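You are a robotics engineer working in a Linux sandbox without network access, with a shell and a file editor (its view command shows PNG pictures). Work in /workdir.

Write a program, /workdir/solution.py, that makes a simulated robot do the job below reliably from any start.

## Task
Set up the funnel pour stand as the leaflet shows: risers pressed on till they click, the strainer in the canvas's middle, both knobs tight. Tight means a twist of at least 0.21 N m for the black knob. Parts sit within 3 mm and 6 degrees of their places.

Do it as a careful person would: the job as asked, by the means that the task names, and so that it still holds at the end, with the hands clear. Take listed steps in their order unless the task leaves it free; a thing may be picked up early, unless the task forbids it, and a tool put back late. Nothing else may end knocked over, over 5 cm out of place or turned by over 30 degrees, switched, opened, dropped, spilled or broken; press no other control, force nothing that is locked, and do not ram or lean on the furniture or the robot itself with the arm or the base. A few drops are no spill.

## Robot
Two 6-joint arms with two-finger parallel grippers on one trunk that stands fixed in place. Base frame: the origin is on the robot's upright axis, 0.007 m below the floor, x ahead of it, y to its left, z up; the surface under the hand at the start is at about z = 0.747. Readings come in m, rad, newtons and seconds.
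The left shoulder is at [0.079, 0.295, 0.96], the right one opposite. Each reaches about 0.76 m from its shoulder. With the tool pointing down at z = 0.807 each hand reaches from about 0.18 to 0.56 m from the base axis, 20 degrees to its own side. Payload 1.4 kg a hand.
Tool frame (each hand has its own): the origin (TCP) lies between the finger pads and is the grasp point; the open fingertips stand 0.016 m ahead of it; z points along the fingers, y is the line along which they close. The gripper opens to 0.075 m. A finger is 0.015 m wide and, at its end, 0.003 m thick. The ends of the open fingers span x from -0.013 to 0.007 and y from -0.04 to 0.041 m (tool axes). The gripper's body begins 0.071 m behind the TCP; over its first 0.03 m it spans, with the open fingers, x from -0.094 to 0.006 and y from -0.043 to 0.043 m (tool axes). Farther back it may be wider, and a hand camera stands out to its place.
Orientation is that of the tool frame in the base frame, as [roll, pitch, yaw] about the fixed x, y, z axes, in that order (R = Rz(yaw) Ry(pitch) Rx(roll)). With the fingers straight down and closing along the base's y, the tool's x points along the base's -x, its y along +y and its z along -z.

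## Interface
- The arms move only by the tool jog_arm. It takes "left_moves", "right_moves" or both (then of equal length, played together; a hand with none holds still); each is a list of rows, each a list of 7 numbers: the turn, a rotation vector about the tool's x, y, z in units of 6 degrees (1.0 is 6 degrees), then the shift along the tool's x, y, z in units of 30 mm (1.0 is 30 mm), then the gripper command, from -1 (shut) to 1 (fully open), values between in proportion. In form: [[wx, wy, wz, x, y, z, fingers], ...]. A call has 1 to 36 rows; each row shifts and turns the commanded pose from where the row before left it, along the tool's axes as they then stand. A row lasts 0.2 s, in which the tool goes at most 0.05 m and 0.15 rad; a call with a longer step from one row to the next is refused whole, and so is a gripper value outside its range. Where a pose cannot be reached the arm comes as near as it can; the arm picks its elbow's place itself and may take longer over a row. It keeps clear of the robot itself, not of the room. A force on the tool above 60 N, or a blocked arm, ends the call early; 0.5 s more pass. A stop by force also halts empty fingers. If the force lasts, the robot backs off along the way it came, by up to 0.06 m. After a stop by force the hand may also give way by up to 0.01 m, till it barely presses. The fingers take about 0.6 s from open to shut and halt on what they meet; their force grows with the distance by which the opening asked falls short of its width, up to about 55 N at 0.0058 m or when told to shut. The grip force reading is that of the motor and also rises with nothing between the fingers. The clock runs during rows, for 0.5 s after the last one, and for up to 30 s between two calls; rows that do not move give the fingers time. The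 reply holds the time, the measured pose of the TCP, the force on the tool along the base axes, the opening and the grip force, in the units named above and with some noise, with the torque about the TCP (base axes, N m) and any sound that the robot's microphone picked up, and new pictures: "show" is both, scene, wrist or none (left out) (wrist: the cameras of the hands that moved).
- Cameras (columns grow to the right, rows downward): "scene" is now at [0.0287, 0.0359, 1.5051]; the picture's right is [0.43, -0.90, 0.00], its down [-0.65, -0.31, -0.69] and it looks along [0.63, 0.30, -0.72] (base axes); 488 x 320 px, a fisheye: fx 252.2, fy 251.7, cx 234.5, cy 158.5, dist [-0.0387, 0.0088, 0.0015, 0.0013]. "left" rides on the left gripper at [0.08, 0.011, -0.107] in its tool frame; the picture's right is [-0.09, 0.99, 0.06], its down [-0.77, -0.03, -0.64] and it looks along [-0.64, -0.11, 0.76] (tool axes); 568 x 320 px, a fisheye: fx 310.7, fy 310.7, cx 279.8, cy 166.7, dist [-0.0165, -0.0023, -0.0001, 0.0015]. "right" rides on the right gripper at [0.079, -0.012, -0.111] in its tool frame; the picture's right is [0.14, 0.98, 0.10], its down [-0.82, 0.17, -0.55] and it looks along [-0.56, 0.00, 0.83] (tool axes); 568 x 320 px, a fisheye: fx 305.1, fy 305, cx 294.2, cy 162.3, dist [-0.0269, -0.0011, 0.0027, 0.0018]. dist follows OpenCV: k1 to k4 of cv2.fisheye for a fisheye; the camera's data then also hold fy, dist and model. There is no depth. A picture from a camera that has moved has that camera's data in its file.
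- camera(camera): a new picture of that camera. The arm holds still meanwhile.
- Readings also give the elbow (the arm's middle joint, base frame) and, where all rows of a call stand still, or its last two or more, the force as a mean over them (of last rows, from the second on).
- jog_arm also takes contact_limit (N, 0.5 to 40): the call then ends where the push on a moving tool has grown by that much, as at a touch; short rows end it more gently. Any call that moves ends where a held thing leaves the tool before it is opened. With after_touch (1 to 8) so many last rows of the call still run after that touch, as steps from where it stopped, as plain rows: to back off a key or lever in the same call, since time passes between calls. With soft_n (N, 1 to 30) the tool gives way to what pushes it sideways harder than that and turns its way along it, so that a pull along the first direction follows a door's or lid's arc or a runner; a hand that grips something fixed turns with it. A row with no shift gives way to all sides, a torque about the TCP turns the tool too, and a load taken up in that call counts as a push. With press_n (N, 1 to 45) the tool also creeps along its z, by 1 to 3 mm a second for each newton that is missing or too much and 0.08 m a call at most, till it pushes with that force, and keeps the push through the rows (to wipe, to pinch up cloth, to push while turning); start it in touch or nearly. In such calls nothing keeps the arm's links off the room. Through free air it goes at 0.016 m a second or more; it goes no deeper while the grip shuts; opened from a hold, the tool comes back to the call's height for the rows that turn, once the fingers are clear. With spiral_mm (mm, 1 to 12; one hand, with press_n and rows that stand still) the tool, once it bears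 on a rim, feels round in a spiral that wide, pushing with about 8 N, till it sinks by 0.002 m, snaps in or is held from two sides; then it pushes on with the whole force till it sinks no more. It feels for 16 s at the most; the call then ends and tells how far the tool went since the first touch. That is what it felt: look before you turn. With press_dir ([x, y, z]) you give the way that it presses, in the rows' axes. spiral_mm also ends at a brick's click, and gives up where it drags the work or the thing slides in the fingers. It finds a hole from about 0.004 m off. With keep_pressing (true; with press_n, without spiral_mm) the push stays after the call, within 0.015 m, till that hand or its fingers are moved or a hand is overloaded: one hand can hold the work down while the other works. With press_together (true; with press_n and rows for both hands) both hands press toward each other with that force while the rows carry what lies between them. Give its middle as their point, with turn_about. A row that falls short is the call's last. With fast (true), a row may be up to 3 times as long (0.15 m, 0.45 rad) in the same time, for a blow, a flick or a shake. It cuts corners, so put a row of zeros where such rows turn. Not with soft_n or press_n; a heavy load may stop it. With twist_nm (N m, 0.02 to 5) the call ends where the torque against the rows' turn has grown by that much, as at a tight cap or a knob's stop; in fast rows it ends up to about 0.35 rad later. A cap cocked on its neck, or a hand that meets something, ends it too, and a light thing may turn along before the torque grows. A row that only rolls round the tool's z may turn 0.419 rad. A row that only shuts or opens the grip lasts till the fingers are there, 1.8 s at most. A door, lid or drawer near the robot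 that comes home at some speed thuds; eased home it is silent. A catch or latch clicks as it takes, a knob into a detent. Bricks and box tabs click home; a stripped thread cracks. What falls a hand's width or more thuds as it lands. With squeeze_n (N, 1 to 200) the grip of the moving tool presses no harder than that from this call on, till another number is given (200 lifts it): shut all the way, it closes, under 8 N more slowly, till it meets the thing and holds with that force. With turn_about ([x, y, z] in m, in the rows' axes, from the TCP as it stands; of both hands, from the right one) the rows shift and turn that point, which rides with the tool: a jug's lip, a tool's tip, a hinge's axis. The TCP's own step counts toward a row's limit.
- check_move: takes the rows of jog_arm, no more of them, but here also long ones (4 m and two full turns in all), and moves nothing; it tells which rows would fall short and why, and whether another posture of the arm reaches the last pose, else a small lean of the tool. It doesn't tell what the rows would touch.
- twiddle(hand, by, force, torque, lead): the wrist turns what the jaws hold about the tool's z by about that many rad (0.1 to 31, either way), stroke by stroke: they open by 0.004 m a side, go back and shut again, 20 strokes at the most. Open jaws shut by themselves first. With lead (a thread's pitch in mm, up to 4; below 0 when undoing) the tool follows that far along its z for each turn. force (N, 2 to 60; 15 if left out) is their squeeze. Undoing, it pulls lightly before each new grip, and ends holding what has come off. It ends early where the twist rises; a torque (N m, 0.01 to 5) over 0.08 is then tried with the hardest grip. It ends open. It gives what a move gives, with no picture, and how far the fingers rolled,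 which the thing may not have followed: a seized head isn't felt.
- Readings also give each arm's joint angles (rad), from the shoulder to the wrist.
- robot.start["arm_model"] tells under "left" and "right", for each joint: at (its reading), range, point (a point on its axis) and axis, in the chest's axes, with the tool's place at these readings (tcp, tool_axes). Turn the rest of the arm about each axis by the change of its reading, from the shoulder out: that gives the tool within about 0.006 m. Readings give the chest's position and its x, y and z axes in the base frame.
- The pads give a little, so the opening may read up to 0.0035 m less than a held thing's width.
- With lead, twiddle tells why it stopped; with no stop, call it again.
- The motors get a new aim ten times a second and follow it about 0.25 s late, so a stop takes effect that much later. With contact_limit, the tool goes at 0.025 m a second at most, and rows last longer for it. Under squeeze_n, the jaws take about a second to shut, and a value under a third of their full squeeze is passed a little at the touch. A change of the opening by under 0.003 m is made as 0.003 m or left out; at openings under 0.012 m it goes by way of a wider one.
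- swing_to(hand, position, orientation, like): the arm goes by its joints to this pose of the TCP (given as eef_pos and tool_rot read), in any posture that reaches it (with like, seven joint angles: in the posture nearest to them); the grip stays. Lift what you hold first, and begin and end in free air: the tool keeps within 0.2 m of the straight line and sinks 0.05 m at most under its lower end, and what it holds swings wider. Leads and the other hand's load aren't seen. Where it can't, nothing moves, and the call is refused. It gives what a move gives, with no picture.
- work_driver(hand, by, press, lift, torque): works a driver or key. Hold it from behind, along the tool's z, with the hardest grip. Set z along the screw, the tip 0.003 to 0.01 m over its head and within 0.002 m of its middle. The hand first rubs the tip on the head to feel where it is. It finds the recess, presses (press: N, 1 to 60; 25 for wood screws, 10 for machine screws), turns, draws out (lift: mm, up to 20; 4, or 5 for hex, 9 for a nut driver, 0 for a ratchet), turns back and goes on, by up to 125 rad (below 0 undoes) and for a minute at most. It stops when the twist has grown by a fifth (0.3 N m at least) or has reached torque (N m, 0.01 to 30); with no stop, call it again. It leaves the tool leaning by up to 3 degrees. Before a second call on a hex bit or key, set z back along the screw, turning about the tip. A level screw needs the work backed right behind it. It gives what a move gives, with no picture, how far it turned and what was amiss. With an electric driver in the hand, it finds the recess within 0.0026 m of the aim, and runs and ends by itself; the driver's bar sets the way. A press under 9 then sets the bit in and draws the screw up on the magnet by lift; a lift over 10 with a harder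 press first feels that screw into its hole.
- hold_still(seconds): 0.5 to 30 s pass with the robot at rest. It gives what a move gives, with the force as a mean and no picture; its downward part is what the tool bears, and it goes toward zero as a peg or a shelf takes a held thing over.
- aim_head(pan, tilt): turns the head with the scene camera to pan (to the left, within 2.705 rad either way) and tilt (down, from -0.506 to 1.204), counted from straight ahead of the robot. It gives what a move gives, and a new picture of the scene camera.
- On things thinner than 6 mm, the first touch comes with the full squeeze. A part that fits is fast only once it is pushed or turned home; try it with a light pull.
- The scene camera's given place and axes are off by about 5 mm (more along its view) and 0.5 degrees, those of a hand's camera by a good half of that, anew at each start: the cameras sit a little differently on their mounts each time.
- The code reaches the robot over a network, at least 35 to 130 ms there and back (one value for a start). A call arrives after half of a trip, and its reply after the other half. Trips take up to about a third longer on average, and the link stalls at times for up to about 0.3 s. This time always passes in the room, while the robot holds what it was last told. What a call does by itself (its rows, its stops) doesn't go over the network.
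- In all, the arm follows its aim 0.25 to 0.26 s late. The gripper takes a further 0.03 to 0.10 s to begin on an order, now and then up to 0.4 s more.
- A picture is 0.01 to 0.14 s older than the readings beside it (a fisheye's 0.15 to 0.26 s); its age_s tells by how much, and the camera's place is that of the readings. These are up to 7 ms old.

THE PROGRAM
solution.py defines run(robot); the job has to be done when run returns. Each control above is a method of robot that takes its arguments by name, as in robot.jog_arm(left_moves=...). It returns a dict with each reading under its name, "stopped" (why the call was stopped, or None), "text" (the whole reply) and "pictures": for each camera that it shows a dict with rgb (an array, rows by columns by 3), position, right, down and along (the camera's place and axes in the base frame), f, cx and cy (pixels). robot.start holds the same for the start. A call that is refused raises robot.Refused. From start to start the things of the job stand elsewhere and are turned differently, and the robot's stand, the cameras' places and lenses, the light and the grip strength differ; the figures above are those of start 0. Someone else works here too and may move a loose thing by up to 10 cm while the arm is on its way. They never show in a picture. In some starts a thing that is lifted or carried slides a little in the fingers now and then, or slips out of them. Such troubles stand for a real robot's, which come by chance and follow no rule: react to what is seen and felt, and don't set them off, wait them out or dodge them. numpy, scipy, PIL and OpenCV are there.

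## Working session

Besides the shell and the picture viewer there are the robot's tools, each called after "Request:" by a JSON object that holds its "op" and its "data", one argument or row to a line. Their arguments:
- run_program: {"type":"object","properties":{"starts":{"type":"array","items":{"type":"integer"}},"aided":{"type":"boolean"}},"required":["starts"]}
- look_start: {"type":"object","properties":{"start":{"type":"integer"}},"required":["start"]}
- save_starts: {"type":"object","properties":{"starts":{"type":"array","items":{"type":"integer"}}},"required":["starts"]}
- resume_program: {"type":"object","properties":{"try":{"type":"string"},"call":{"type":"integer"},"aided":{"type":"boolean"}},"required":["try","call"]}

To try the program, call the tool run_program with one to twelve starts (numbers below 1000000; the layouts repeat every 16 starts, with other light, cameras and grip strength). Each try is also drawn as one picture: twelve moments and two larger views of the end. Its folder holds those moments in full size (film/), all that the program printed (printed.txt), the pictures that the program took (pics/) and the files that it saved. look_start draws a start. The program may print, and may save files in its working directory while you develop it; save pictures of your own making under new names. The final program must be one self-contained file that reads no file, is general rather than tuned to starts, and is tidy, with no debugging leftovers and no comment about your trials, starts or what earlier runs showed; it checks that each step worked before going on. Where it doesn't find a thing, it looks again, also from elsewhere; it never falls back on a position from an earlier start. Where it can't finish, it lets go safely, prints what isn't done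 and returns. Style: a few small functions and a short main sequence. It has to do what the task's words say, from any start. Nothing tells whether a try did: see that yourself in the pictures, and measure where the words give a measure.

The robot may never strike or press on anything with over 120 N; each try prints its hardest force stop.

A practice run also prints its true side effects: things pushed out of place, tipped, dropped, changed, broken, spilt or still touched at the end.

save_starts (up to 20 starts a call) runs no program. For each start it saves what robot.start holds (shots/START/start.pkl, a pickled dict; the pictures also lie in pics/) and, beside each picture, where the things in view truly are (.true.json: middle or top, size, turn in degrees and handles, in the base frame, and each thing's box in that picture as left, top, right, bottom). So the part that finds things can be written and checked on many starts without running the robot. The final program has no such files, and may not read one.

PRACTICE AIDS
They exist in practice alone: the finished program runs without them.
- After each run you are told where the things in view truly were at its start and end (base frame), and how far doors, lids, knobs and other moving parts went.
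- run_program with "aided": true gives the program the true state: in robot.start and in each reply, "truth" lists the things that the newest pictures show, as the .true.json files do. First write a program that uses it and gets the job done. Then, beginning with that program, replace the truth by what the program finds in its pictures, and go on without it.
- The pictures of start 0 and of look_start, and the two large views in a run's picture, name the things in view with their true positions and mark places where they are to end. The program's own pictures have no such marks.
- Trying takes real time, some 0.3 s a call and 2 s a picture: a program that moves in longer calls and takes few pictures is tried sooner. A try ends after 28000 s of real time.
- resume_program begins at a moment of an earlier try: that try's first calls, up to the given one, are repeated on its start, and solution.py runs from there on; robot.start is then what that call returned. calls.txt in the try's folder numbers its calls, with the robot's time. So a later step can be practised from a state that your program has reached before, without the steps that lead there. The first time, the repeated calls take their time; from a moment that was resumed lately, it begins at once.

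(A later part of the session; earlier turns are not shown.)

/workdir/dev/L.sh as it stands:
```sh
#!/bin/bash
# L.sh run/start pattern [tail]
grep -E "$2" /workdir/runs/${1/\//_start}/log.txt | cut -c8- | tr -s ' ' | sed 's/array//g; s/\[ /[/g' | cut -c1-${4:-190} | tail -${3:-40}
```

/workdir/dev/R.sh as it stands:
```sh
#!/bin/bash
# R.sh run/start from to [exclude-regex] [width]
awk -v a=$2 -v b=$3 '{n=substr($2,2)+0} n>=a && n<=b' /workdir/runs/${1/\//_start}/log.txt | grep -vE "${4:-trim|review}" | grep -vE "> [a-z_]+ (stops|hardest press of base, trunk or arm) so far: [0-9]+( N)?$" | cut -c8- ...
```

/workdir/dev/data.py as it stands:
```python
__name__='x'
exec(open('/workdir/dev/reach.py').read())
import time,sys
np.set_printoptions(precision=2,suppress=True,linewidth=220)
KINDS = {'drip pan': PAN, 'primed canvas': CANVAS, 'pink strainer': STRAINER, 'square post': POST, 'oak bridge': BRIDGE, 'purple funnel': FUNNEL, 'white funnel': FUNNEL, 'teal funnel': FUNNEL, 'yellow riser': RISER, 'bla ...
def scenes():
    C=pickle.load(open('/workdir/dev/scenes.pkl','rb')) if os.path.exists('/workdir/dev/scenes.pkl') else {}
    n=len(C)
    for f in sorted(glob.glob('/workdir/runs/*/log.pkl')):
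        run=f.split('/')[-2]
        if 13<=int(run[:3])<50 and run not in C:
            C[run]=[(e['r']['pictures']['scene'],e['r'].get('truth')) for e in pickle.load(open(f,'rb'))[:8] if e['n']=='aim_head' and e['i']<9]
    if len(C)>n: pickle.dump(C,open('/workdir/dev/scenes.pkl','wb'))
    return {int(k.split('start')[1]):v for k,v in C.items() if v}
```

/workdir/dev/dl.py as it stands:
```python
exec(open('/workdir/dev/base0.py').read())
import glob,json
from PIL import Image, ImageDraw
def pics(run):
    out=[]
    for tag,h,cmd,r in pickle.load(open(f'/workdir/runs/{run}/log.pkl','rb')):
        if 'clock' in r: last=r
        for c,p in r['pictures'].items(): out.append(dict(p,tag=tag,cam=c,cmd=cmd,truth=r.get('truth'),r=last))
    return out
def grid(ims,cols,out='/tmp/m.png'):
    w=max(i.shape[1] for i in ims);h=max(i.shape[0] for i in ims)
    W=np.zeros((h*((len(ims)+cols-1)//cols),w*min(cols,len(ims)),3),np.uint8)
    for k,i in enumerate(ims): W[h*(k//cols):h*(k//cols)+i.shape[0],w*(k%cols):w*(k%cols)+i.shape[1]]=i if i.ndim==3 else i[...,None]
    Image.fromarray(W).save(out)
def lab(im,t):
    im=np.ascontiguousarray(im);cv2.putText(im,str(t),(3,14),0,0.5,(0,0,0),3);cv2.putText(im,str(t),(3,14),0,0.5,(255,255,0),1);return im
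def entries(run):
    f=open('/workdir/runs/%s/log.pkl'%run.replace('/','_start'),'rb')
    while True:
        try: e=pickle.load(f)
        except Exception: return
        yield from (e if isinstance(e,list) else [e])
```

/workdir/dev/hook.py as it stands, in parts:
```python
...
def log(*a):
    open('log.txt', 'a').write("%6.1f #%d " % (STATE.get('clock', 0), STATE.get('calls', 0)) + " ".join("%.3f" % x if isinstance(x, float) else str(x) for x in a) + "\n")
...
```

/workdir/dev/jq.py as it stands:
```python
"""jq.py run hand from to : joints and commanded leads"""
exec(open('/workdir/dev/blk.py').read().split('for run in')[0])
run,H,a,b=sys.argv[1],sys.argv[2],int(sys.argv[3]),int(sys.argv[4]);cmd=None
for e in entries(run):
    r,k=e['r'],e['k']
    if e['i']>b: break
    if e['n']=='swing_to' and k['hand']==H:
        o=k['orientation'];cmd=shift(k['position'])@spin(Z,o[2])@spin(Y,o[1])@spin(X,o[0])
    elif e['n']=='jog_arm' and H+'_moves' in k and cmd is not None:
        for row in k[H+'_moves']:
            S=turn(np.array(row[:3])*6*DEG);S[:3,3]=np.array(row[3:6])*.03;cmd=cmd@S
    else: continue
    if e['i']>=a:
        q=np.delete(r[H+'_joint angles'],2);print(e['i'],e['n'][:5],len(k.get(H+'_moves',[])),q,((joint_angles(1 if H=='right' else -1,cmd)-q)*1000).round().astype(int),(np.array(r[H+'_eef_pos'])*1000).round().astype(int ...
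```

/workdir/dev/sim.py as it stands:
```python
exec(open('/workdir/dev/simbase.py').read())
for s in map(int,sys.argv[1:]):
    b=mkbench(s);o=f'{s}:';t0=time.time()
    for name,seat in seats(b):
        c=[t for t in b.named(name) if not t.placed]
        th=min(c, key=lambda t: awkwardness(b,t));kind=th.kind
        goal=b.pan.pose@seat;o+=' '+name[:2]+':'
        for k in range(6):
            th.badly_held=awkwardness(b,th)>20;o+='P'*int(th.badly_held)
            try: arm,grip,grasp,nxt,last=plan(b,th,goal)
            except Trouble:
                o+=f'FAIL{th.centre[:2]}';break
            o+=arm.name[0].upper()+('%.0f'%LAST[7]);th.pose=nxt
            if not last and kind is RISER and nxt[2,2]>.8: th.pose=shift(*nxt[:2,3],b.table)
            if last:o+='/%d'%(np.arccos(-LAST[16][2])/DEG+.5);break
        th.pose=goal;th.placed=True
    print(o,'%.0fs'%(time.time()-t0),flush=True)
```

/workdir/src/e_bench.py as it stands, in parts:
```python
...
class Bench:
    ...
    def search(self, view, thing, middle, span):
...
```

```bash
cd /workdir && cat > /tmp/q.py <<'E'
exec(open('/workdir/dev/vz.py').read())
L=entries('055_start12')
for e in L:
    r=e['r']
    if 1290<=e['i']<=1362 and r.get('truth') and r.get('left_gripper_width',1)<0.04:
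        print(e['i'],r['left_moment'][2],[(t['name'][:4],np.round(np.array(t['centre'])*1000).astype(int).tolist(),t['yaw']) for t in r['truth'] if any(k in t['name'] for k in ('pan','knob','bridge'))], [l for l in r['text'].split('\n') if 'sound' in l or 'crack' in l])
E
python3 /tmp/q.py | cut -c1-220; tail -5 runs/055_start12/printed.txt | cut -c1-300; ls runs/055_start12
```

```text
1293 0.01 [('drip', [555, -70, 765], -90.0), ('oak ', [554, -69, 886], -91.0), ('blac', [466, -281, 756], -63.0), ('blac', [555, 56, 899], -128.0)] []
1294 0.16 [('drip', [555, -70, 765], -90.0), ('oak ', [554, -70, 886], -90.0), ('blac', [466, -281, 756], -63.0), ('blac', [554, 55, 899], -139.0)] []
1295 0.15 [('drip', [555, -70, 765], -90.0), ('oak ', [554, -69, 886], -90.0), ('blac', [466, -281, 756], -63.0), ('blac', [554, 56, 899], -150.0)] []
1296 0.13 [('drip', [555, -70, 765], -90.0), ('oak ', [554, -69, 886], -91.0), ('blac', [466, -281, 756], -63.0), ('blac', [555, 56, 899], -162.0)] []
1297 0.17 [('drip', [555, -70, 765], -90.0), ('oak ', [554, -69, 886], -91.0), ('blac', [466, -281, 756], -63.0), ('blac', [555, 56, 900], -173.0)] []
1302 0.0 [('drip', [555, -70, 765], -90.0), ('oak ', [554, -69, 886], -91.0), ('blac', [466, -281, 756], -63.0), ('blac', [555, 57, 899], -172.0)] []
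1303 0.18 [('drip', [555, -70, 765], -90.0), ('oak ', [554, -70, 886], -90.0), ('blac', [466, -281, 756], -63.0), ('blac', [555, 56, 899], 177.0)] []
1304 0.13 [('drip', [555, -70, 765], -90.0), ('oak ', [554, -69, 886], -91.0), ('blac', [466, -281, 756], -63.0), ('blac', [555, 57, 899], 165.0)] []
1305 0.12 [('drip', [555, -70, 765], -90.0), ('oak ', [554, -69, 886], -91.0), ('blac', [466, -281, 756], -63.0), ('blac', [555, 57, 899], 154.0)] []
1306 0.14 [('drip', [555, -70, 765], -90.0), ('oak ', [555, -69, 886], -91.0), ('blac', [466, -281, 756], -63.0), ('blac', [556, 57, 899], 143.0)] []
1312 -0.02 [('drip', [555, -70, 765], -90.0), ('oak ', [554, -70, 886], -91.0), ('blac', [466, -281, 756], -63.0), ('blac', [555, 56, 899], 143.0)] []
1313 0.17 [('drip', [555, -70, 765], -90.0), ('oak ', [554, -70, 886], -90.0), ('blac', [466, -281, 756], -63.0), ('blac', [554, 56, 899], 132.0)] []
1314 0.14 [('drip', [555, -70, 765], -90.0), ('oak ', [554, -70, 886], -91.0), ('blac', [466, -281, 756], -63.0), ('blac', [555, 56, 899], 120.0)] []
1315 0.19 [('drip', [555, -70, 765], -90.0), ('oak ', [555, -69, 887], -91.0), ('blac', [466, -281, 756], -63.0), ('blac', [555, 56, 899], 109.0)] []
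1316 0.21 [('drip', [555, -70, 765], -90.0), ('oak ', [556, -68, 888], -91.0), ('blac', [466, -281, 756], -63.0), ('blac', [556, 57, 899], 98.0)] []
1323 -0.06 [('drip', [555, -70, 765], -90.0), ('oak ', [556, -70, 886], -90.0), ('blac', [466, -281, 756], -63.0), ('blac', [555, 55, 899], 99.0)] []
1324 0.34 [('drip', [555, -70, 765], -90.0), ('oak ', [553, -70, 886], -91.0), ('blac', [466, -281, 756], -63.0), ('blac', [555, 56, 899], 89.0)] []
1325 0.35 [('drip', [555, -70, 765], -90.0), ('oak ', [552, -70, 886], -92.0), ('blac', [466, -281, 756], -63.0), ('blac', [555, 56, 899], 87.0)] []
1326 0.49 [('drip', [555, -70, 765], -90.0), ('oak ', [552, -70, 886], -92.0), ('blac', [466, -281, 756], -63.0), ('blac', [555, 56, 899], 78.0)] []
1327 0.62 [('drip', [555, -70, 765], -90.0), ('oak ', [552, -69, 887], -92.0), ('blac', [466, -281, 756], -63.0), ('blac', [555, 56, 899], 69.0)] []
1333 -0.01 [('drip', [555, -70, 765], -90.0), ('oak ', [555, -70, 886], -91.0), ('blac', [466, -281, 756], -63.0), ('blac', [555, 56, 899], 70.0)] []
1334 0.27 [('drip', [555, -70, 765], -90.0), ('oak ', [552, -70, 886], -91.0), ('blac', [466, -281, 756], -63.0), ('blac', [555, 56, 899], 60.0)] []
1335 0.28 [('drip', [555, -70, 765], -90.0), ('oak ', [553, -70, 886], -92.0), ('blac', [466, -281, 756], -63.0), ('blac', [555, 56, 899], 48.0)] []
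1336 0.37 [('drip', [555, -70, 765], -90.0), ('oak ', [552, -70, 887], -92.0), ('blac', [466, -281, 756], -63.0), ('blac', [555, 56, 900], 38.0)] []
1337 0.38 [('drip', [555, -70, 765], -90.0), ('oak ', [553, -69, 888], -92.0), ('blac', [466, -281, 756], -63.0), ('blac', [556, 56, 901], 26.0)] []
1344 -0.02 [('drip', [555, -70, 765], -90.0), ('oak ', [555, -70, 886], -90.0), ('blac', [466, -281, 756], -63.0), ('blac', [555, 56, 899], 27.0)] []
1345 0.33 [('drip', [555, -70, 765], -90.0), ('oak ', [552, -70, 886], -92.0), ('blac', [466, -281, 756], -63.0), ('blac', [555, 56, 899], 17.0)] []
1346 0.37 [('drip', [555, -70, 765], -90.0), ('oak ', [552, -70, 886], -92.0), ('blac', [466, -281, 756], -63.0), ('blac', [555, 56, 899], 4.0)] []
1347 0.35 [('drip', [555, -70, 765], -90.0), ('oak ', [552, -69, 886], -92.0), ('blac', [466, -281, 756], -63.0), ('blac', [554, 56, 899], -6.0)] []
1348 0.39 [('drip', [555, -70, 765], -90.0), ('oak ', [552, -69, 887], -92.0), ('blac', [466, -281, 756], -63.0), ('blac', [555, 56, 899], -18.0)] []
1356 0.03 [('drip', [555, -70, 765], -90.0), ('oak ', [555, -70, 886], -90.0), ('blac', [466, -281, 756], -63.0), ('blac', [555, 55, 899], -17.0)] []
1357 0.73 [('drip', [555, -70, 765], -90.0), ('oak ', [552, -70, 886], -92.0), ('blac', [466, -281, 756], -63.0), ('blac', [555, 56, 899], -19.0)] []
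1358 0.15 [('drip', [555, -70, 765], -90.0), ('oak ', [552, -70, 886], -92.0), ('blac', [466, -281, 756], -63.0), ('blac', [555, 56, 899], -18.0)] []
The stand is set up.
calls.txt
film
film.png
log.pkl
log.txt
pics
printed.txt
snap105.pkl
snap1360.pkl
snap1384.pkl
snap1593.pkl
snap1614.pkl
snap1647.pkl
snap1700.pkl
snap1739.pkl
snap1754.pkl
snap1792.pkl
snap198.pkl
snap231.pkl
snap285.pkl
snap320.pkl
snap368.pkl
snap406.pkl
snap494.pkl
snap535.pkl
snap552.pkl
snap593.pkl
snap618.pkl
snap671.pkl
snap712.pkl
snap740.pkl
snap790.pkl
snap817.pkl
snap857.pkl
snap873.pkl
snap927.pkl
snap985.pkl
solution.py
```

```bash
cd /workdir && cat > /tmp/q.py <<'E'
exec(open('/workdir/dev/vz.py').read())
L=entries('055_start12')
for e in L:
    r=e['r']
    if e['i'] in (1327,): print(r['text'][:1500]); print([t for t in r['truth'] if 'knob' in t['name']])
import collections,re,glob
C=collections.Counter()
for f in glob.glob('/workdir/runs/05*_start*/log.txt'):
    for l in open(f):
        if ' > ' in l:
            C[re.sub(r'[-\d.]+','N',l.split(' > ')[1].strip())[:110]]+=1
for k,v in C.most_common(40): print(v,k)
E
python3 /tmp/q.py | cut -c1-600
```

```text
clock: 2259.0
left_eef_pos: [0.5585, 0.0533, 0.9156]
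left_tool_rot: [3.087, 0.536, 2.283]
left_wrist_force: [-12.4, 4.0, -0.3]
left_moment: [-0.03, -0.07, 0.62]
left_gripper_width: 0.0288
left_gripper_force: 27.8
left_joint angles: [0.44, 0.866, 0.0, 0.888, 0.871, 1.412, -0.361]
left_elbow: [0.26, 0.206, 1.1311]
right_eef_pos: [0.1635, -0.5422, 1.0007]
right_tool_rot: [3.14, 0.012, 2.047]
right_wrist_force: [0.7, -0.5, -0.8]
right_moment: [0.03, -0.04, 0.02]
right_gripper_width: 0.075
right_gripper_force: 0.1
right_joint angles: [-1.157, 0.124, 0.0, 1.609, 1.396, 1.569, -0.063]
right_elbow: [0.081, -0.3479, 1.222]
left joints allow a turn about the tool's z of: [1.571, -2.443]
chest position: [0.0001, -0.0, 0.96]
chest axes: [[1.0, 0.0, 0.0], [0.0, 1.0, 0.0], [0.0, 0.0, 1.0]]
head pan, tilt: [-0.452, 1.0]
[{'name': 'black knob', 'centre': [0.466, -0.281, 0.756], 'size': [0.032, 0.032, 0.016], 'yaw': -63.0, 'tilt': 0, 'foot_top_z': [0.748, 0.764]}, {'name': 'black knob', 'centre': [0.555, 0.056, 0.899], 'size': [0.032, 0.032, 0.016], 'yaw': 69.0, 'tilt': 0, 'foot_top_z': [0.891, 0.907]}]
1656 jog_arm stops so far: N
496 swing_to stops so far: N
192 jog_arm hardest press of base, trunk or arm so far: N N
93 jog_arm right hand out of reach, approached as far as the arm can: row N (row N: the arm would meet the other 
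67 jog_arm heard: snap
57 jog_arm left hand out of reach, approached as far as the arm can: row N (row N: the arm would meet the other a
54 aim_head stops so far: N
43 swing_to the right upper arm leant on something, up to N N | stops so far: N
23 swing_to hardest press of base, trunk or arm so far: N N
13 jog_arm stopped in row N (right hand): the held thing left the tool; the commanded pose is now the measured on
8 jog_arm left hand out of reach, approached as far as the arm can: row N (row N: the arm would meet the robot's
6 jog_arm stopped in row N (left hand): the held thing left the tool; the commanded pose is now the measured one
4 jog_arm the right upper arm leant on something, up to N N | stops so far: N
4 jog_arm stops so far: N | stopped in row N (left hand): the arm was blocked; the commanded pose is now the mea
3 jog_arm heard: snap | stops so far: N
2 jog_arm the right forearm leant on something, up to N N | hardest press of base, trunk or arm so far: N N
2 aim_head hardest press of base, trunk or arm so far: N N
2 jog_arm stops so far: N | stopped in row N (right hand): the arm was blocked (hand on something outside); the 
2 jog_arm heard: thud | stops so far: N
2 jog_arm left hand out of reach, approached as far as the arm can: row N (row N: joint N at its end (N is at th
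1 jog_arm heard: snap | stops so far: N | stopped in row N (right hand): the arm was blocked; the commanded pose
1 jog_arm heard: thud, thud, thud, thud | stops so far: N
1 jog_arm heard: pop, thud | stops so far: N
1 jog_arm heard: thud, thud | stops so far: N
1 jog_arm right hand out of reach, approached as far as the arm can: row N (row N: joint N at its end (N is at t
1 jog_arm heard: thud, thud, thud | stops so far: N
1 jog_arm heard: pop | stops so far: N
1 jog_arm heard: snap | stops so far: N | stopped in row N (left hand): the arm was blocked; the commanded pose 
1 jog_arm stops so far: N | stopped in row N (left hand): the arm was blocked (hand on something outside); the c
```

```bash
cd /workdir && cat dev/jq.py | tail -12; dev/R.sh 055/7 995 1040 "review|cross|anchor" 175
```

```text
run,H,a,b=sys.argv[1],sys.argv[2],int(sys.argv[3]),int(sys.argv[4]);cmd=None
for e in entries(run):
    r,k=e['r'],e['k']
    if e['i']>b: break
    if e['n']=='swing_to' and k['hand']==H:
        o=k['orientation'];cmd=shift(k['position'])@spin(Z,o[2])@spin(Y,o[1])@spin(X,o[0])
    elif e['n']=='jog_arm' and H+'_moves' in k and cmd is not None:
        for row in k[H+'_moves']:
            S=turn(np.array(row[:3])*6*DEG);S[:3,3]=np.array(row[3:6])*.03;cmd=cmd@S
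    else: continue
    if e['i']>=a:
        q=np.delete(r[H+'_joint angles'],2);print(e['i'],e['n'][:5],len(k.get(H+'_moves',[])),q,((joint_angles(1 if H=='right' else -1,cmd)-q)*1000).round().astype(int),(np.array(r[H+'_eef_pos'])*1000).round().astype(int),(r['stopped'] or '')[:50])
#995 trim (1, 0, 0) [-1.6 3.9 0.3 1.4 9.7 16.3] [-0.1 -1.5 6.7] [1.6 0.6 1.1 -1.5 -1.3 -0.9]
#996 trim (0, 1, 0) [-0.1 -1.5 6.7 -5.7 10.8 0.6] [0.4 -1. -9.5] [1.6 -1.3 4. -2. 1.6 1.4]
#997 trim (0, 1, 0) [0.4 -1. -9.5 -8.7 25.9 2.2] [-5.7 -1.9 0.1] [1.6 0.7 2.7 -0.2 1.5 1. ]
#998 trim (0, 0, 0) [-5.7 -1.9 0.1 -5.3 34. 10.3] [4.2 -3.5 12.9] [0.7 0.2 0.1 2. 2.4 -1.4]
#999 trim (1, 1, 0) [4.2 -3.5 12.9 0.2 -17. 1.6] [3.5 2. 5.6] [-1.4 -1.2 0.4 0.2 1.2 -0.9]
#1000 trim (0, 0, 0) [3.5 2. 5.6 14.4 -1.4 1.7] [-5.2 -1. -21.6] [-1.4 0.2 0.9 -0.1 -1.5 1.3]
#1001 trim (0, 1, 0) [-5.2 -1. -21.6 -10.8 70.1 3.4] [7.3 2.6 26.9] [-1. 1. -6.1 4.8 -0.8 1.1]
#1002 trim (0, 1, 0) [7.3 2.6 26.9 15.5 -51.7 8.6] [-8.8 -0.9 -18.2] [-0.4 -1.3 3.5 -2. -0.6 -0.9]
#1003 side 0.598 [2.1 5.2 -1. -15.5 36.7 19.6]
#1004 hold 0.393 [2. -0.3 -1.8 -6. 6.6 1.4]
#1004 line [0.7 8.6 55. 72.9 57.5 4.7]
#1005 trim (1, 1, 0) [-8.6 -1.1 -31. -71.4 59.3 -4.7] [0.3 1.3 1.2] [1.6 1.4 -0.5 2.9 1.7 1. ]
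#1006 trim (1, 0, 0) [0.3 1.3 1.2 -7.9 -3.4 1.9] [0.2 -0.6 8. ] [1.2 0.7 1.1 -1.6 1.2 1.2]
#1007 trim (0, 1, 0) [0.2 -0.6 8. 1.6 -1.2 -1.6] [0.8 0.2 0.4] [1.2 -1.3 1.7 -0.3 1.3 1.2]
#1008 side 0.611 [2. 4.6 -0.5 -12.3 -16. 13.7]
#1009 hold 0.496 [1.2 -0.6 -1.8 -10.2 7.7 6.2]
#1009 line [-1.6 -0.8 22.6 7.3 -9.6 -4.7]
#1010 trim (0, 0, 0) [1.9 -1.1 0.4 8. 9. 4.7] [-2.2 -1.2 -16.7] [1.2 -0.8 3. -2.3 1.5 -0.8]
#1011 trim (0, 1, 0) [-2.2 -1.2 -16.7 2.2 55.9 0.8] [5.3 1.3 11.4] [1.1 1.2 -1.9 2.2 1.7 1.1]
#1012 trim (0, 1, 0) [5.3 1.3 11.4 25.7 -9.7 -0.2] [-6.5 -1.6 -18.8] [1.1 -0.3 0.7 -0.1 1.3 1.3]
#1013 trim (0, 1, 0) [-6.5 -1.6 -18.8 2.7 79. 3.1] [7.2 -2.8 15.2] [0.7 1.1 -4.7 4.4 0.9 0.8]
#1014 trim (0, 1, 0) [7.2 -2.8 15.2 9.5 -23.8 -1. ] [-3.4 -2.7 -13.2] [0.7 -0.5 -1. 0.1 1.7 -0.8]
#1015 trim (0, 1, 0) [-3.4 -2.7 -13.2 5.5 63.3 1.6] [2.3 1.9 5.5] [0.7 1.7 -3.9 3. 1.1 -0.7]
#1016 trim (1, 0, 0) [2.3 1.9 5.5 37.2 24. 3. ] [-0.8 -0.6 3.8] [-1.6 1.6 -2.2 0.3 -2. -0.7]
#1017 trim (0, 1, 0) [-0.8 -0.6 3.8 14.9 33.8 1.8] [-2.4 0.4 -1.9] [-1.2 -0.7 -1.8 2.4 1.2 1.1]
#1018 trim (0, 1, 0) [-2.4 0.4 -1.9 11.1 44.6 4.5] [0.8 1.5 -1.9] [-1.2 1.1 -0.4 1.1 -1.7 1.2]
#1019 trim (0, 1, 0) [0.7 1.5 -2.7 16.3 29.9 4.3] [0.6 0.3 1.2] [-1.2 0.9 0.5 -1.7 -1.7 1.5]
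#1020 trim (0, 1, 0) [0.1 0.1 -3.1 11.2 23.4 2.8] [0.3 0.6 10.6] [-1.1 0.6 -1. -0.2 -1.7 1.3]
#1021 trim (0, 1, 0) [0.1 0.5 -3. 16.1 3.7 6.8] [-6. -2. -10.2] [-1.1 0.5 2.7 -1.7 -1.7 -1.2]
#1022 trim (0, 1, 0) [-6. -2. -3.5 2.6 36.9 3.3] [2.1 1.2 11.8] [-1. 1. -1.5 3.4 -1.8 -0.8]
#1023 trim (0, 1, 0) [2.1 1.2 -2.9 19.5 -7.6 -1.1] [-1.5 -0.9 -4.9] [-1. 1.3 -0.7 -0.4 -1.6 -0.7]
#1024 trim (0, 1, 0) [-1.5 -0.9 -3.4 7.8 10.2 -2.2] [-0.1 -0.3 3.3] [-1. 1.1 -0.7 1.7 1.2 0.9]
#1025 trim (0, 1, 0) [-0.1 -0.3 -3.3 12.7 -4.7 -0.1] [0.1 -1. 2.2] [-1. 1. -0.8 -0.2 1.7 -1.4]
#1025 felt [0. 0. 0.] [-1. 0.1 -10.9 -13.9 -7.1 -0.3] TRUE [-2.1 -0.6 135. ] tilt 7 yaw 3 ERR [0.2 0.9 -0.5]
#1025 tapped [0. 0. 0.] [-1. 0.1 -10.9 -13.9 -7.1 -0.3] TRUE [-2.1 -0.6 135. ] tilt 7 yaw 3 ERR [0.2 0.9 -0.5]
#1026 trim (1, 1, 0) [0.1 -1. 13.9 41.1 -5.8 0. ] [0.4 0.3 4.8] [-1.6 -1.2 -0.2 0.8 -2.3 -1.6]
#1027 trim (1, 0, 0) [0.4 0.3 4.8 21.7 -9.1 -0.5] [-3.8 -0.6 -18.2] [-1.1 -1.2 3.9 -3.7 -1.7 -0.9]
#1028 trim (1, 1, 1) [-3.8 -0.6 -18.2 -18.3 21.9 -7.6] [-4.9 3.2 -4.8] [1.7 -0.3 1.6 -1.1 -0.3 1.5]
#1029 trim (1, 1, 0) [-4.9 3.2 -4.8 6.7 32.5 2.9] [-4.5 3.1 -2.6] [2.1 1.5 0.2 2.1 -2.7 1.4]
#1030 trim (0, 1, 0) [-4.5 3.1 -2.6 11.4 25.7 8.2] [-3.3 2.6 -3.8] [1.9 2. 0.5 1.8 -5.2 -0.6]
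#1031 trim (0, 1, 0) [-3.3 2.6 -3.8 11.5 29. 1.2] [-3.2 2.6 -3.5] [1.9 2.2 1.3 1. -6. 1.4]
#1032 trim (0, 1, 0) [-3.2 2.6 -3.5 12.6 25.8 1.1] [-4. 2.3 -3.5] [1.8 2.3 1.8 0.4 -5.9 1.9]
#1033 trim (0, 1, 0) [-4. 2.3 -3.5 12.3 26.6 1.1] [-3.9 1.6 -4.2] [1.7 2.2 2.8 -0.4 -5.9 1.7]
#1034 trim (0, 1, 0) [-3.9 1.6 -4.2 13.8 18.8 5.1] [-2.7 2. -3.1] [1.7 2.5 1.7 0.9 -5.5 -0.8]
```

```bash
cd /workdir && python3 dev/jq.py 055_start7 left 994 1027 | cut -c1-120 | head -40;  python3 dev/jq.py 055_start7 right 994 1027 | cut -c1-120 | head -40; grep -E "#(99[6-9]|100[0-2]|101[0-5]) +>" runs/055_start7/log.txt | cut -c1-250 | head
```

```text
994 jog_a 5 [0.337 1.208 0.375 1.361 1.03  1.686] [  7  50 -59  25 -22 -16] [544   0 921] 
995 jog_a 4 [0.344 1.239 0.344 1.36  1.023 1.679] [  7  18 -12  -5 -18 -11] [543   5 914] 
996 jog_a 5 [0.342 1.229 0.291 1.407 1.03  1.682] [  9 -34  30 -13  13  14] [543   3 932] 
997 jog_a 5 [0.344 1.26  0.274 1.384 1.037 1.691] [  7  33 -15  21  13   8] [548   5 921] 
998 jog_a 4 [0.349 1.276 0.295 1.401 1.019 1.688] [  2  16 -55  42  30 -16] [539   7 908] 
999 jog_a 5 [0.337 1.253 0.288 1.419 1.042 1.677] [ -5 -20 -48  24   9 -11] [542  -2 918] 
1000 jog_a 4 [0.337 1.211 0.278 1.393 1.038 1.681] [ -5  21 -38  19 -20  12] [549   1 945] 
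1001 jog_a 5 [0.335 1.257 0.38  1.372 1.023 1.688] [  -3   36 -140   67  -11    9] [539  -2 895] 
1002 jog_a 6 [0.33  1.215 0.298 1.365 1.019 1.681] [  2 -34  22 -10  -8 -10] [553   0 941] 
1005 jog_a 7 [0.349 1.244 0.332 1.386 1.066 1.693] [  7  47 -53  45  16   8] [542   2 909] 
1006 jog_a 4 [0.354 1.265 0.311 1.388 1.077 1.693] [  5  25 -25  -4   9  10] [542   4 903] 
1007 jog_a 5 [0.353 1.253 0.291 1.408 1.08  1.696] [  6 -25 -22  16  10  11] [542   2 913] 
1010 jog_a 4 [0.353 1.237 0.258 1.415 1.089 1.686] [  6  -1 -18   2  13  -9] [546   2 930] 
1011 jog_a 5 [0.354 1.265 0.312 1.407 1.089 1.689] [  5  40 -72  40  16  10] [539   1 900] 
1012 jog_a 6 [0.353 1.22  0.286 1.382 1.098 1.689] [  6   6 -46  22  10  12] [550   2 932] 
1013 jog_a 5 [0.358 1.253 0.365 1.372 1.065 1.696] [   1   43 -125   65   10    6] [537   5 896] 
1014 jog_a 6 [0.358 1.196 0.354 1.351 1.096 1.689] [  1 -10 -52  15  15  -8] [547   4 927] 
1015 jog_a 6 [0.358 1.199 0.407 1.347 1.112 1.688] [  1  51 -93  43   9  -7] [541   0 908] 
1016 jog_a 4 [0.349 1.201 0.417 1.321 1.089 1.688] [ -7  46 -62  12 -26  -8] [546   0 908] 
1017 jog_a 5 [0.346 1.182 0.428 1.314 1.091 1.689] [ -4 -23 -53  33  12  11] [548  -1 916] 
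1018 jog_a 5 [0.349 1.187 0.419 1.339 1.091 1.689] [ -7  29 -29  15 -23  12] [544  -2 914] 
1019 jog_a 4 [0.349 1.203 0.408 1.337 1.082 1.689] [ -7  21 -14 -12 -22  16] [544   0 910] 
1020 jog_a 4 [0.346 1.218 0.429 1.318 1.08  1.695] [ -4  13 -39   5 -21  12] [545  -2 896] 
1021 jog_a 4 [0.347 1.234 0.377 1.321 1.079 1.688] [ -5   9  21 -13 -23 -13] [549   2 903] 
1022 jog_a 4 [0.344 1.236 0.422 1.325 1.079 1.682] [ -2  27 -47  40 -23  -9] [543  -2 888] 
1023 jog_a 4 [0.346 1.236 0.422 1.302 1.073 1.682] [ -4  34 -34   3 -20  -8] [546   0 890] 
1024 jog_a 4 [0.347 1.246 0.428 1.302 1.075 1.688] [ -5  28 -34  24  12   7] [545   0 883] 
1025 jog_a 4 [0.344 1.255 0.435 1.292 1.068 1.689] [ -2  25 -35   4  21 -17] [545   0 877] 
1026 jog_a 6 [0.337 1.241 0.431 1.306 1.047 1.682] [ -7 -36 -25  12 -29 -18] [545  -2 888] 
1027 jog_a 4 [0.328 1.241 0.368 1.332 1.018 1.67 ] [ -3 -36  39 -35 -23  -9] [549  -1 908] 
```

```bash
cd /workdir && for s in 1 2 3 4 5 7 8 9 11 12 13 14; do echo "== $s"; dev/L.sh 055/$s "plan bridge|gripped 0.03[5-9]|gripped 0.04" 3 230; done; cat dev/par.sh; cat dev/simbase.py; cat dev/sim1.py
```

```text
== 1
#506 gripped 0.042 0.041
== 2
#899 gripped 0.043 0.038
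== 3
#1504 gripped 0.046 0.046
#1568 gripped 0.046 0.046
#1618 gripped 0.046 0.046
== 4
== 5
#1530 gripped 0.046 0.044
#1583 gripped 0.046 0.044
#1646 gripped 0.046 0.045
== 7
#1360 plan bridge take [inf 1.3] put [2.4 4.7] total 8.570 spot 0 arm 1 grip 28 2.448 [0.4 -0.4 -0.8] [0.2 -0.5 -0.9] [0.6 0. 0.9]
#1408 plan bridge take [inf 0.5] put [2.4 4.7] total 6.646 spot 0 arm 1 grip 27 1.934 [0.4 -0.4 -0.8] [0.2 -0.6 -0.8] [0.6 0. 0.9]
#1457 plan bridge take [inf 1.2] put [2.4 4.7] total 7.368 spot 0 arm 1 grip 28 1.245 [0.4 -0.4 -0.8] [0.2 -0.5 -0.9] [0.6 0. 0.9]
== 8
#1405 gripped 0.046 0.045
#1453 gripped 0.046 0.044
#1482 gripped 0.046 0.044
== 9
#1701 gripped 0.046 0.045
#1752 gripped 0.046 0.046
#1803 gripped 0.046 0.046
== 11
#834 plan bridge take [0. 0.1] put [1.5 1.4] total 1.624 spot 0 arm 0 grip 3 0.150 [-0. 0.4 -0.9] [-0. 0.4 -0.9] [0.4 0. 0.9]
#848 gripped 0.036 0.035
#850 plan bridge take [0. inf] put [1.3 1.3] total 1.332 spot 0 arm 0 grip 39 0.000 [-0. 0.4 -0.9] [-0. 0.4 -0.9] [0.4 0. 0.9]
== 12
#1612 gripped 0.046 0.044
#1698 gripped 0.046 0.044
#1752 gripped 0.046 0.045
== 13
== 14
#634 gripped 0.039 0.038
#!/bin/bash
cd /workdir; export OMP_NUM_THREADS=1; f=$1; shift; echo $@ | xargs -n $(( ($# + 1) / 2 )) -P 2 python3 dev/$f.py 2>&1
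exec(open('/workdir/dev/data.py').read())
class Fake:
    def __init__(s,k): s.start=pickle.load(open(f'/workdir/shots/{k}/start.pkl','rb'))
SC=scenes()
def mkbench(s):
    b=Bench(Fake(s));T={(t['name'],tuple(t['centre'])):t for p,tt in SC[s] for t in tt}
    for t in T.values():
        c=[th for th in b.things if th.name in t['name'] and th.pose is None]
        if c:c[0].pose=true_pose(t,c[0].kind)
    b.table=b.pan.pose[2,3];b.pan.placed=True;D=dict(pickle.load(open(f'/workdir/dev/det{s}.pkl','rb')))
    for th in b.things:
        if th.pose is None: th.pose=shift(gap(D['drip pan'],b.pan.pose)[:3])@D[th.name];th.pose[2,3]=b.table
    for name, kind in ("canvas", REST), ("bridge", TRESTLE):
        part, = b.named(name);b.things.append(Thing("support", kind, None));b.things[-1].pose = part.pose @ inv(part.kind.rests[0])
    H=ConvexHull([t.centre[:2] for t in b.things]).equations;g=np.mgrid[.2:.7:.02,-.6:.6:.02,1:2].reshape(3,-1).T
    g=g[(g@H.T).max(1)<0]*[1,1,b.table];b.top=g[BRIDGE.shape.distance(apply(inv(part.pose),g))>.045,:2]
    return b
def seats(b):
    far = lambda seats: sorted(seats, key=lambda s: -(b.pan.pose @ s)[0, 3])
    return [('riser', s) for s in far([shift(x * .042, y * .042, .0085) for x in (1, -1) for y in (1, -1)])]+[(n,shift(x*MM,0,z*MM)) for n,x,z in [('canvas',0,38.5),('strainer',0,55.5),('post',125,8.5),('post',-125,8.5),('bridge',0,134.5),('knob',125,144.5),('knob',-125,144.5),('purple funnel',-56,119),('white funnel',0,119),('teal funnel',56,119)]]
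def log(*a):
    global LAST;LAST=a
ROOM={}
exec(open('/workdir/dev/sim.py').read().replace("        for k in range(6):","        for k in range(6*(name==os.environ['ONLY'])):").replace("o+=' '+name[:2]+':'","o+=' '*(name==os.environ['ONLY'])"))
```

```bash
cd /workdir && for s in 3 5 7 8 9 12; do dev/L.sh 055/$s "plan bridge|gripped 0.036" 20 200 | head -3; done; cat dev/sim.py; dev/R.sh 055/7 972 994 "review|cross|anchor" 150
```

```text
#969 plan bridge take [0. 0.] put [1.4 1.4] total 1.464 spot 0 arm 1 grip 4 0.069 [0. -0.3 -1. ] [-0. -0.3 -1. ] [0.4 0.1 0.9]
#982 gripped 0.036 0.035
#984 plan bridge take [inf 0.] put [1.4 1.4] total 1.399 spot 0 arm 1 grip 39 0.000 [-0. -0.3 -1. ] [-0. -0.3 -1. ] [0.4 0.1 0.9]
#922 plan bridge take [0. 0.] put [1.5 1.4] total 1.489 spot 0 arm 1 grip 4 0.089 [0. -0.3 -1. ] [0. -0.3 -1. ] [0.4 0.1 0.9]
#935 gripped 0.036 0.035
#937 plan bridge take [inf 0.] put [1.5 1.3] total 1.275 spot 0 arm 1 grip 39 0.000 [0. -0.3 -1. ] [0. -0.3 -1. ] [0.4 0.1 0.9]
#971 plan bridge take [0. 0.] put [2.9 4.7] total 5.338 spot 0 arm 0 grip 37 1.787 [-0.1 -0.6 -0.8] [0. 0.6 -0.8] [0.6 -0. 0.9]
#987 plan bridge take [0. inf] put [2.9 4.7] total 4.163 spot 0 arm 0 grip 39 0.000 [0.1 0.6 -0.8] [0. 0.6 -0.8] [0.6 -0. 0.9]
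#1124 plan bridge take [0.2 0.3] put [2.4 4.7] total 4.690 spot 0 arm 0 grip 36 0.639 [-0.2 -0.5 -0.9] [0.1 0.5 -0.9] [0.6 -0. 0.9]
#738 plan bridge take [0. 0.] put [1.7 4.8] total 2.033 spot 0 arm 0 grip 17 0.354 [0.2 0.3 -1. ] [0.2 0.3 -1. ] [0.5 -0.2 0.9]
#754 plan bridge take [0. inf] put [1.7 4.8] total 1.763 spot 0 arm 0 grip 39 0.000 [0.2 0.3 -0.9] [0.2 0.3 -1. ] [0.5 -0.2 0.9]
#950 plan bridge take [0. 0.] put [inf 1.8] total 2.275 spot 0 arm 1 grip 29 0.479 [0.2 -0.3 -0.9] [0.3 -0.3 -0.9] [0.5 0.1 0.9]
#962 plan bridge take [inf 0.] put [inf 1.8] total 1.933 spot 0 arm 1 grip 39 0.000 [0.2 -0.3 -0.9] [0.3 -0.3 -0.9] [0.5 0.1 0.9]
#860 plan bridge take [0. 0.] put [1.8 5.3] total 2.140 spot 0 arm 0 grip 17 0.362 [0.2 0.2 -0.9] [0.2 0.3 -1. ] [0.5 -0.1 0.9]
#873 plan bridge take [0. inf] put [1.8 5.3] total 1.844 spot 0 arm 0 grip 39 0.000 [0.2 0.2 -1. ] [0.2 0.3 -1. ] [0.5 -0.1 0.9]
exec(open('/workdir/dev/simbase.py').read())
for s in map(int,sys.argv[1:]):
    b=mkbench(s);o=f'{s}:';t0=time.time()
    for name,seat in seats(b):
        c=[t for t in b.named(name) if not t.placed]
        th=min(c, key=lambda t: awkwardness(b,t));kind=th.kind
        goal=b.pan.pose@seat;o+=' '+name[:2]+':'
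        for k in range(6):
            th.badly_held=awkwardness(b,th)>20;o+='P'*int(th.badly_held)
            try: arm,grip,grasp,nxt,last=plan(b,th,goal)
            except Trouble:
                o+=f'FAIL{th.centre[:2]}';break
            o+=arm.name[0].upper()+('%.0f'%LAST[7]);th.pose=nxt
            if not last and kind is RISER and nxt[2,2]>.8: th.pose=shift(*nxt[:2,3],b.table)
            if last:o+='/%d'%(np.arccos(-LAST[16][2])/DEG+.5);break
        th.pose=goal;th.placed=True
    print(o,'%.0fs'%(time.time()-t0),flush=True)
#974 refit bridge 0.553 [-1.3 -2.1 4.1 -0.2 -0.8 2.6]
#977 refit bridge 0.551 [-1.2 0.3 -1.6 5.5 0.4 -1.8]
#980 trim (1, 1, 0) [-0.8 -7.3 -9.7 -3. 4.2 2.2] [-0.4 -2.8 -2.2] [-2.1 1.6 0.8 -1.3 1.9 -1.3]
#981 trim (0, 1, 1) [-0.4 -2.8 -2.2 7.3 -10.2 2. ] [-0.7 -1.3 -1.1] [-1.9 -0.9 1.4 -1.5 2.4 1.3]
#982 trim (0, 1, 0) [-0.7 -1.3 -1.1 0.4 6.3 0. ] [-1.7 0.1 -2.2] [-1.7 1.2 0.7 1.1 1.9 0.9]
#983 trim (0, 1, 0) [-1.7 0.1 -2.2 8.1 13.8 1. ] [-1.4 0.8 -2.4] [-1.5 1.4 0.4 0.9 -1.7 -1.7]
#984 trim (0, 0, 0) [-1.4 0.8 -2.4 9. 10.6 3.4] [-0.1 -0. -1.2] [-1.4 1.4 0.2 1. -1.6 -1.4]
#984 at grasp [-0.7 -0. 1. 5. 0.5 5.3]
#985 gripped 0.037 0.040
#987 hold 0.299 [-0.7 -0.2 -0.3 -9.7 0.2 10.6]
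#987 plan bridge take [0. inf] put [2.9 4.7] total 4.163 spot 0 arm 0 grip 39 0.000 [0.1 0.6 -0.8] [0. 0.6 -0.8] [0.6 -0. 0.9]
#987 SNAP holding bridge
#989 watch 80 0 2.703 2.703
#992 side 0.576 [-0.7 2.6 5.8 -25.3 11.8 27. ]
#993 hold 0.413 [-0.6 -0.3 0.3 -13.4 -0.6 12.1]
#993 line [5.3 7.8 39. 14.4 5.9 -56.6]
#994 trim (1, 1, 0) [-8.7 3.4 -15. -8.9 12.8 56.6] [-1.6 3.9 0.3] [1.7 1.6 -1.6 1.2 -1.7 -1.5]
```

```bash
cd /workdir && cat > /tmp/q.py <<'E'
exec(open('/workdir/dev/vz.py').read())
L=entries('055_start7')
for e in L:
    r=e['r']
    if (e['i'] in (985,986,988) or 1007<=e['i']<=1044) and r.get('truth') and 'right_gripper_width' in r:
        print(e['i'],r['right_gripper_width'],[(t['name'][-4:],*np.round(np.array(t['centre'])*1000).astype(int).tolist(),int(t['yaw']),t['tilt'],*([int(z*1000) for z in t['foot_top_z']] if 'bridge' in t['name'] else [])) for t in r['truth'] if any(k in t['name'] for k in ('pan','post','bridge'))])
E
python3 /tmp/q.py | tr -d "',"| cut -c1-220
```

```text
985 0.0404 [( pan 558 -61 757 -80 0) (post 581 -183 819 10 0) (post 536 62 819 10 0) (idge 374 -94 759 93 0 754 764)]
986 0.0404 [( pan 558 -61 757 -80 0) (post 581 -183 819 10 0) (post 536 62 819 10 0) (idge 374 -93 794 92 1 788 801)]
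988 0.0404 [( pan 558 -61 757 -80 0) (post 581 -183 819 10 0) (post 536 62 819 10 0) (idge 560 -64 927 -83 6 908 946)]
1007 0.0394 [( pan 558 -61 757 -80 0) (post 581 -183 819 10 0) (post 536 62 819 10 0) (idge 556 -57 913 -80 6 893 933)]
1010 0.0394 [( pan 558 -61 757 -80 0) (post 581 -183 819 10 0) (post 536 62 819 10 0) (idge 561 -57 932 -80 8 911 953)]
1011 0.0389 [( pan 558 -61 757 -80 0) (post 581 -183 819 10 0) (post 536 62 819 10 0) (idge 553 -59 905 -79 5 892 918)]
1012 0.0389 [( pan 558 -61 757 -80 0) (post 581 -183 819 10 0) (post 536 62 819 10 0) (idge 562 -57 930 -79 8 916 944)]
1013 0.0387 [( pan 558 -61 757 -80 0) (post 581 -183 819 10 0) (post 535 63 819 10 1) (idge 551 -56 896 -79 3 888 904)]
1014 0.0385 [( pan 558 -61 757 -80 0) (post 581 -183 819 10 0) (post 535 62 819 10 0) (idge 560 -57 928 -79 9 916 939)]
1015 0.0385 [( pan 558 -61 757 -80 0) (post 581 -183 819 10 0) (post 535 62 819 10 0) (idge 554 -62 912 -79 7 897 926)]
1016 0.0385 [( pan 558 -61 757 -80 0) (post 581 -183 819 10 0) (post 535 62 819 10 0) (idge 558 -61 911 -79 7 899 922)]
1017 0.0385 [( pan 558 -61 757 -80 0) (post 581 -183 819 10 0) (post 535 62 819 10 0) (idge 558 -61 917 -79 8 906 929)]
1018 0.0385 [( pan 558 -61 757 -80 0) (post 581 -183 819 10 0) (post 535 62 819 10 0) (idge 555 -62 917 -79 7 905 928)]
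1019 0.0385 [( pan 558 -61 757 -80 0) (post 581 -183 819 10 0) (post 535 62 819 10 0) (idge 555 -61 912 -79 6 901 922)]
1020 0.0385 [( pan 558 -61 757 -80 0) (post 581 -183 819 10 0) (post 535 62 819 10 0) (idge 555 -62 898 -79 5 888 908)]
1021 0.0385 [( pan 558 -61 757 -80 0) (post 581 -183 819 10 0) (post 535 62 819 10 0) (idge 562 -59 904 -79 7 894 914)]
1022 0.0384 [( pan 558 -61 757 -80 0) (post 581 -184 819 10 0) (post 533 62 819 10 2) (idge 554 -62 891 -79 5 880 901)]
1023 0.0384 [( pan 558 -61 757 -80 0) (post 581 -183 819 10 0) (post 536 62 819 10 0) (idge 558 -60 892 -79 6 882 901)]
1024 0.0384 [( pan 558 -61 757 -80 0) (post 581 -184 819 10 0) (post 535 62 819 10 1) (idge 557 -60 884 -79 5 874 894)]
1025 0.0354 [( pan 558 -61 757 -80 0) (post 583 -183 819 10 3) (post 533 62 819 10 3) (idge 557 -59 880 -77 7 872 887)]
1026 0.0354 [( pan 558 -61 757 -80 0) (post 583 -183 819 10 2) (post 533 62 819 10 3) (idge 558 -61 887 -77 7 878 896)]
1027 0.0354 [( pan 558 -61 757 -80 0) (post 581 -183 819 10 1) (post 535 62 819 10 0) (idge 563 -61 906 -76 9 891 920)]
1028 0.0354 [( pan 558 -61 757 -80 0) (post 582 -183 819 10 1) (post 535 62 819 10 0) (idge 561 -62 898 -77 10 888 908)]
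1029 0.0354 [( pan 558 -61 757 -80 0) (post 581 -183 819 10 0) (post 535 62 819 10 0) (idge 559 -62 897 -77 9 888 907)]
1030 0.0354 [( pan 558 -61 757 -80 0) (post 581 -183 819 10 1) (post 535 62 819 10 0) (idge 558 -61 897 -77 9 888 907)]
1031 0.0354 [( pan 558 -61 757 -80 0) (post 581 -183 819 10 1) (post 535 62 819 10 0) (idge 558 -61 897 -77 9 888 906)]
1032 0.0354 [( pan 558 -61 757 -80 0) (post 581 -183 819 10 1) (post 535 62 819 10 0) (idge 559 -61 897 -77 9 888 907)]
1033 0.0354 [( pan 558 -61 757 -80 0) (post 581 -183 819 10 1) (post 535 62 819 10 0) (idge 559 -61 897 -77 9 888 906)]
1034 0.0354 [( pan 558 -61 757 -80 0) (post 581 -183 819 10 1) (post 535 62 819 10 0) (idge 559 -61 897 -77 9 888 906)]
1035 0.0358 [( pan 558 -61 757 -80 0) (post 581 -183 819 10 1) (post 535 62 819 10 0) (idge 559 -61 897 -77 9 888 905)]
1036 0.0358 [( pan 558 -61 757 -80 0) (post 582 -183 819 10 1) (post 535 62 819 10 0) (idge 561 -61 901 -77 11 888 915)]
1037 0.0358 [( pan 558 -61 757 -80 0) (post 583 -182 819 10 3) (post 535 62 819 10 0) (idge 566 -61 906 -76 11 888 925)]
1038 0.036 [( pan 558 -61 757 -80 0) (post 580 -184 819 11 0) (post 535 62 819 10 0) (idge 564 -52 861 -70 36 774 947)]
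1039 0.036 [( pan 558 -61 757 -80 0) (post 580 -184 819 11 0) (post 535 62 819 10 0) (idge 560 -51 859 -70 34 774 943)]
1040 0.0355 [( pan 558 -61 757 -80 0) (post 580 -184 819 11 0) (post 535 62 819 10 0) (idge 560 -51 859 -70 34 774 943)]
1043 0.0355 [( pan 558 -61 757 -80 0) (post 580 -184 819 11 0) (post 535 62 819 10 0) (idge 560 -51 859 -70 34 774 943)]
1044 0.0495 [( pan 558 -61 757 -80 0) (post 580 -184 819 10 0) (post 535 63 819 10 1) (idge 521 18 797 -63 20 744 851)]
```

```bash
cd /workdir && python3 - <<'E'
import re,glob
seen=set()
for f in sorted(glob.glob('/workdir/runs/0[3-5]*_start*/log.txt')):
    g=None;out=[]
    for l in open(f):
        m=re.search(r'plan (\w+).* grip (\d+)',l)
        if m: g=int(m.group(2)) if m.group(1)=='bridge' else None; first=True
        m=re.search(r'gripped ([\d.]+) ([\d.]+)',l)
        if m and g is not None: out.append(f'lean{(0,-10,10)[min(g//13,2)]} tilt{-45+7.5*(g%13)} w{m.group(2)}')
        m=re.search(r'cross .*TRUE .* tilt (\d+)',l)
        if m and g==39 and first: out.append('t'+m.group(1));first=False
        if ' swung ' in l: out.append('sw')
        if 'DONE bridge' in l: out.append('OK')
    if out: print(f[14:-8],*out[:14])
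E
```

```text
031_start8 lean-10 tilt-30.0 w0.036
047_start0 lean-10 tilt-15.0 w0.036 OK
047_start1 lean0 tilt-37.5 w0.035 lean0 tilt-30.0 w0.036 lean0 tilt-22.5 w0.035 OK
047_start11 lean0 tilt-37.5 w0.036 lean0 tilt-30.0 w0.035 OK
047_start12 lean10 tilt-45.0 w0.036 OK
047_start13 lean0 tilt-37.5 w0.035 lean0 tilt-22.5 w0.035 OK
047_start14 lean0 tilt-30.0 w0.035 lean0 tilt-22.5 w0.035 OK
047_start4 lean0 tilt-37.5 w0.035 OK
047_start5 lean0 tilt-37.5 w0.035 lean0 tilt-37.5 w0.035
047_start6 lean0 tilt30.0 w0.035 lean0 tilt0.0 w0.036 OK
047_start8 lean0 tilt-37.5 w0.035 OK
047_start9 lean0 tilt-37.5 w0.035 OK
052_start0 lean0 tilt30.0 w0.035 t5 sw OK
052_start10 lean10 tilt-22.5 w0.036 t4 sw OK
052_start15 lean0 tilt-15.0 w0.035 t4 sw sw OK
052_start6 lean0 tilt30.0 w0.035 t4 sw sw sw sw sw OK
055_start11 lean0 tilt-22.5 w0.035 t4 sw OK
055_start12 lean-10 tilt-15.0 w0.036 t4 sw sw OK
055_start3 lean0 tilt-15.0 w0.035 t4 sw OK
055_start5 lean0 tilt-15.0 w0.035 t4 sw OK
055_start7 lean10 tilt37.5 w0.040 t6 sw
055_start8 lean-10 tilt-15.0 w0.036 t4 sw OK
055_start9 lean10 tilt-22.5 w0.036 t4 sw OK
```

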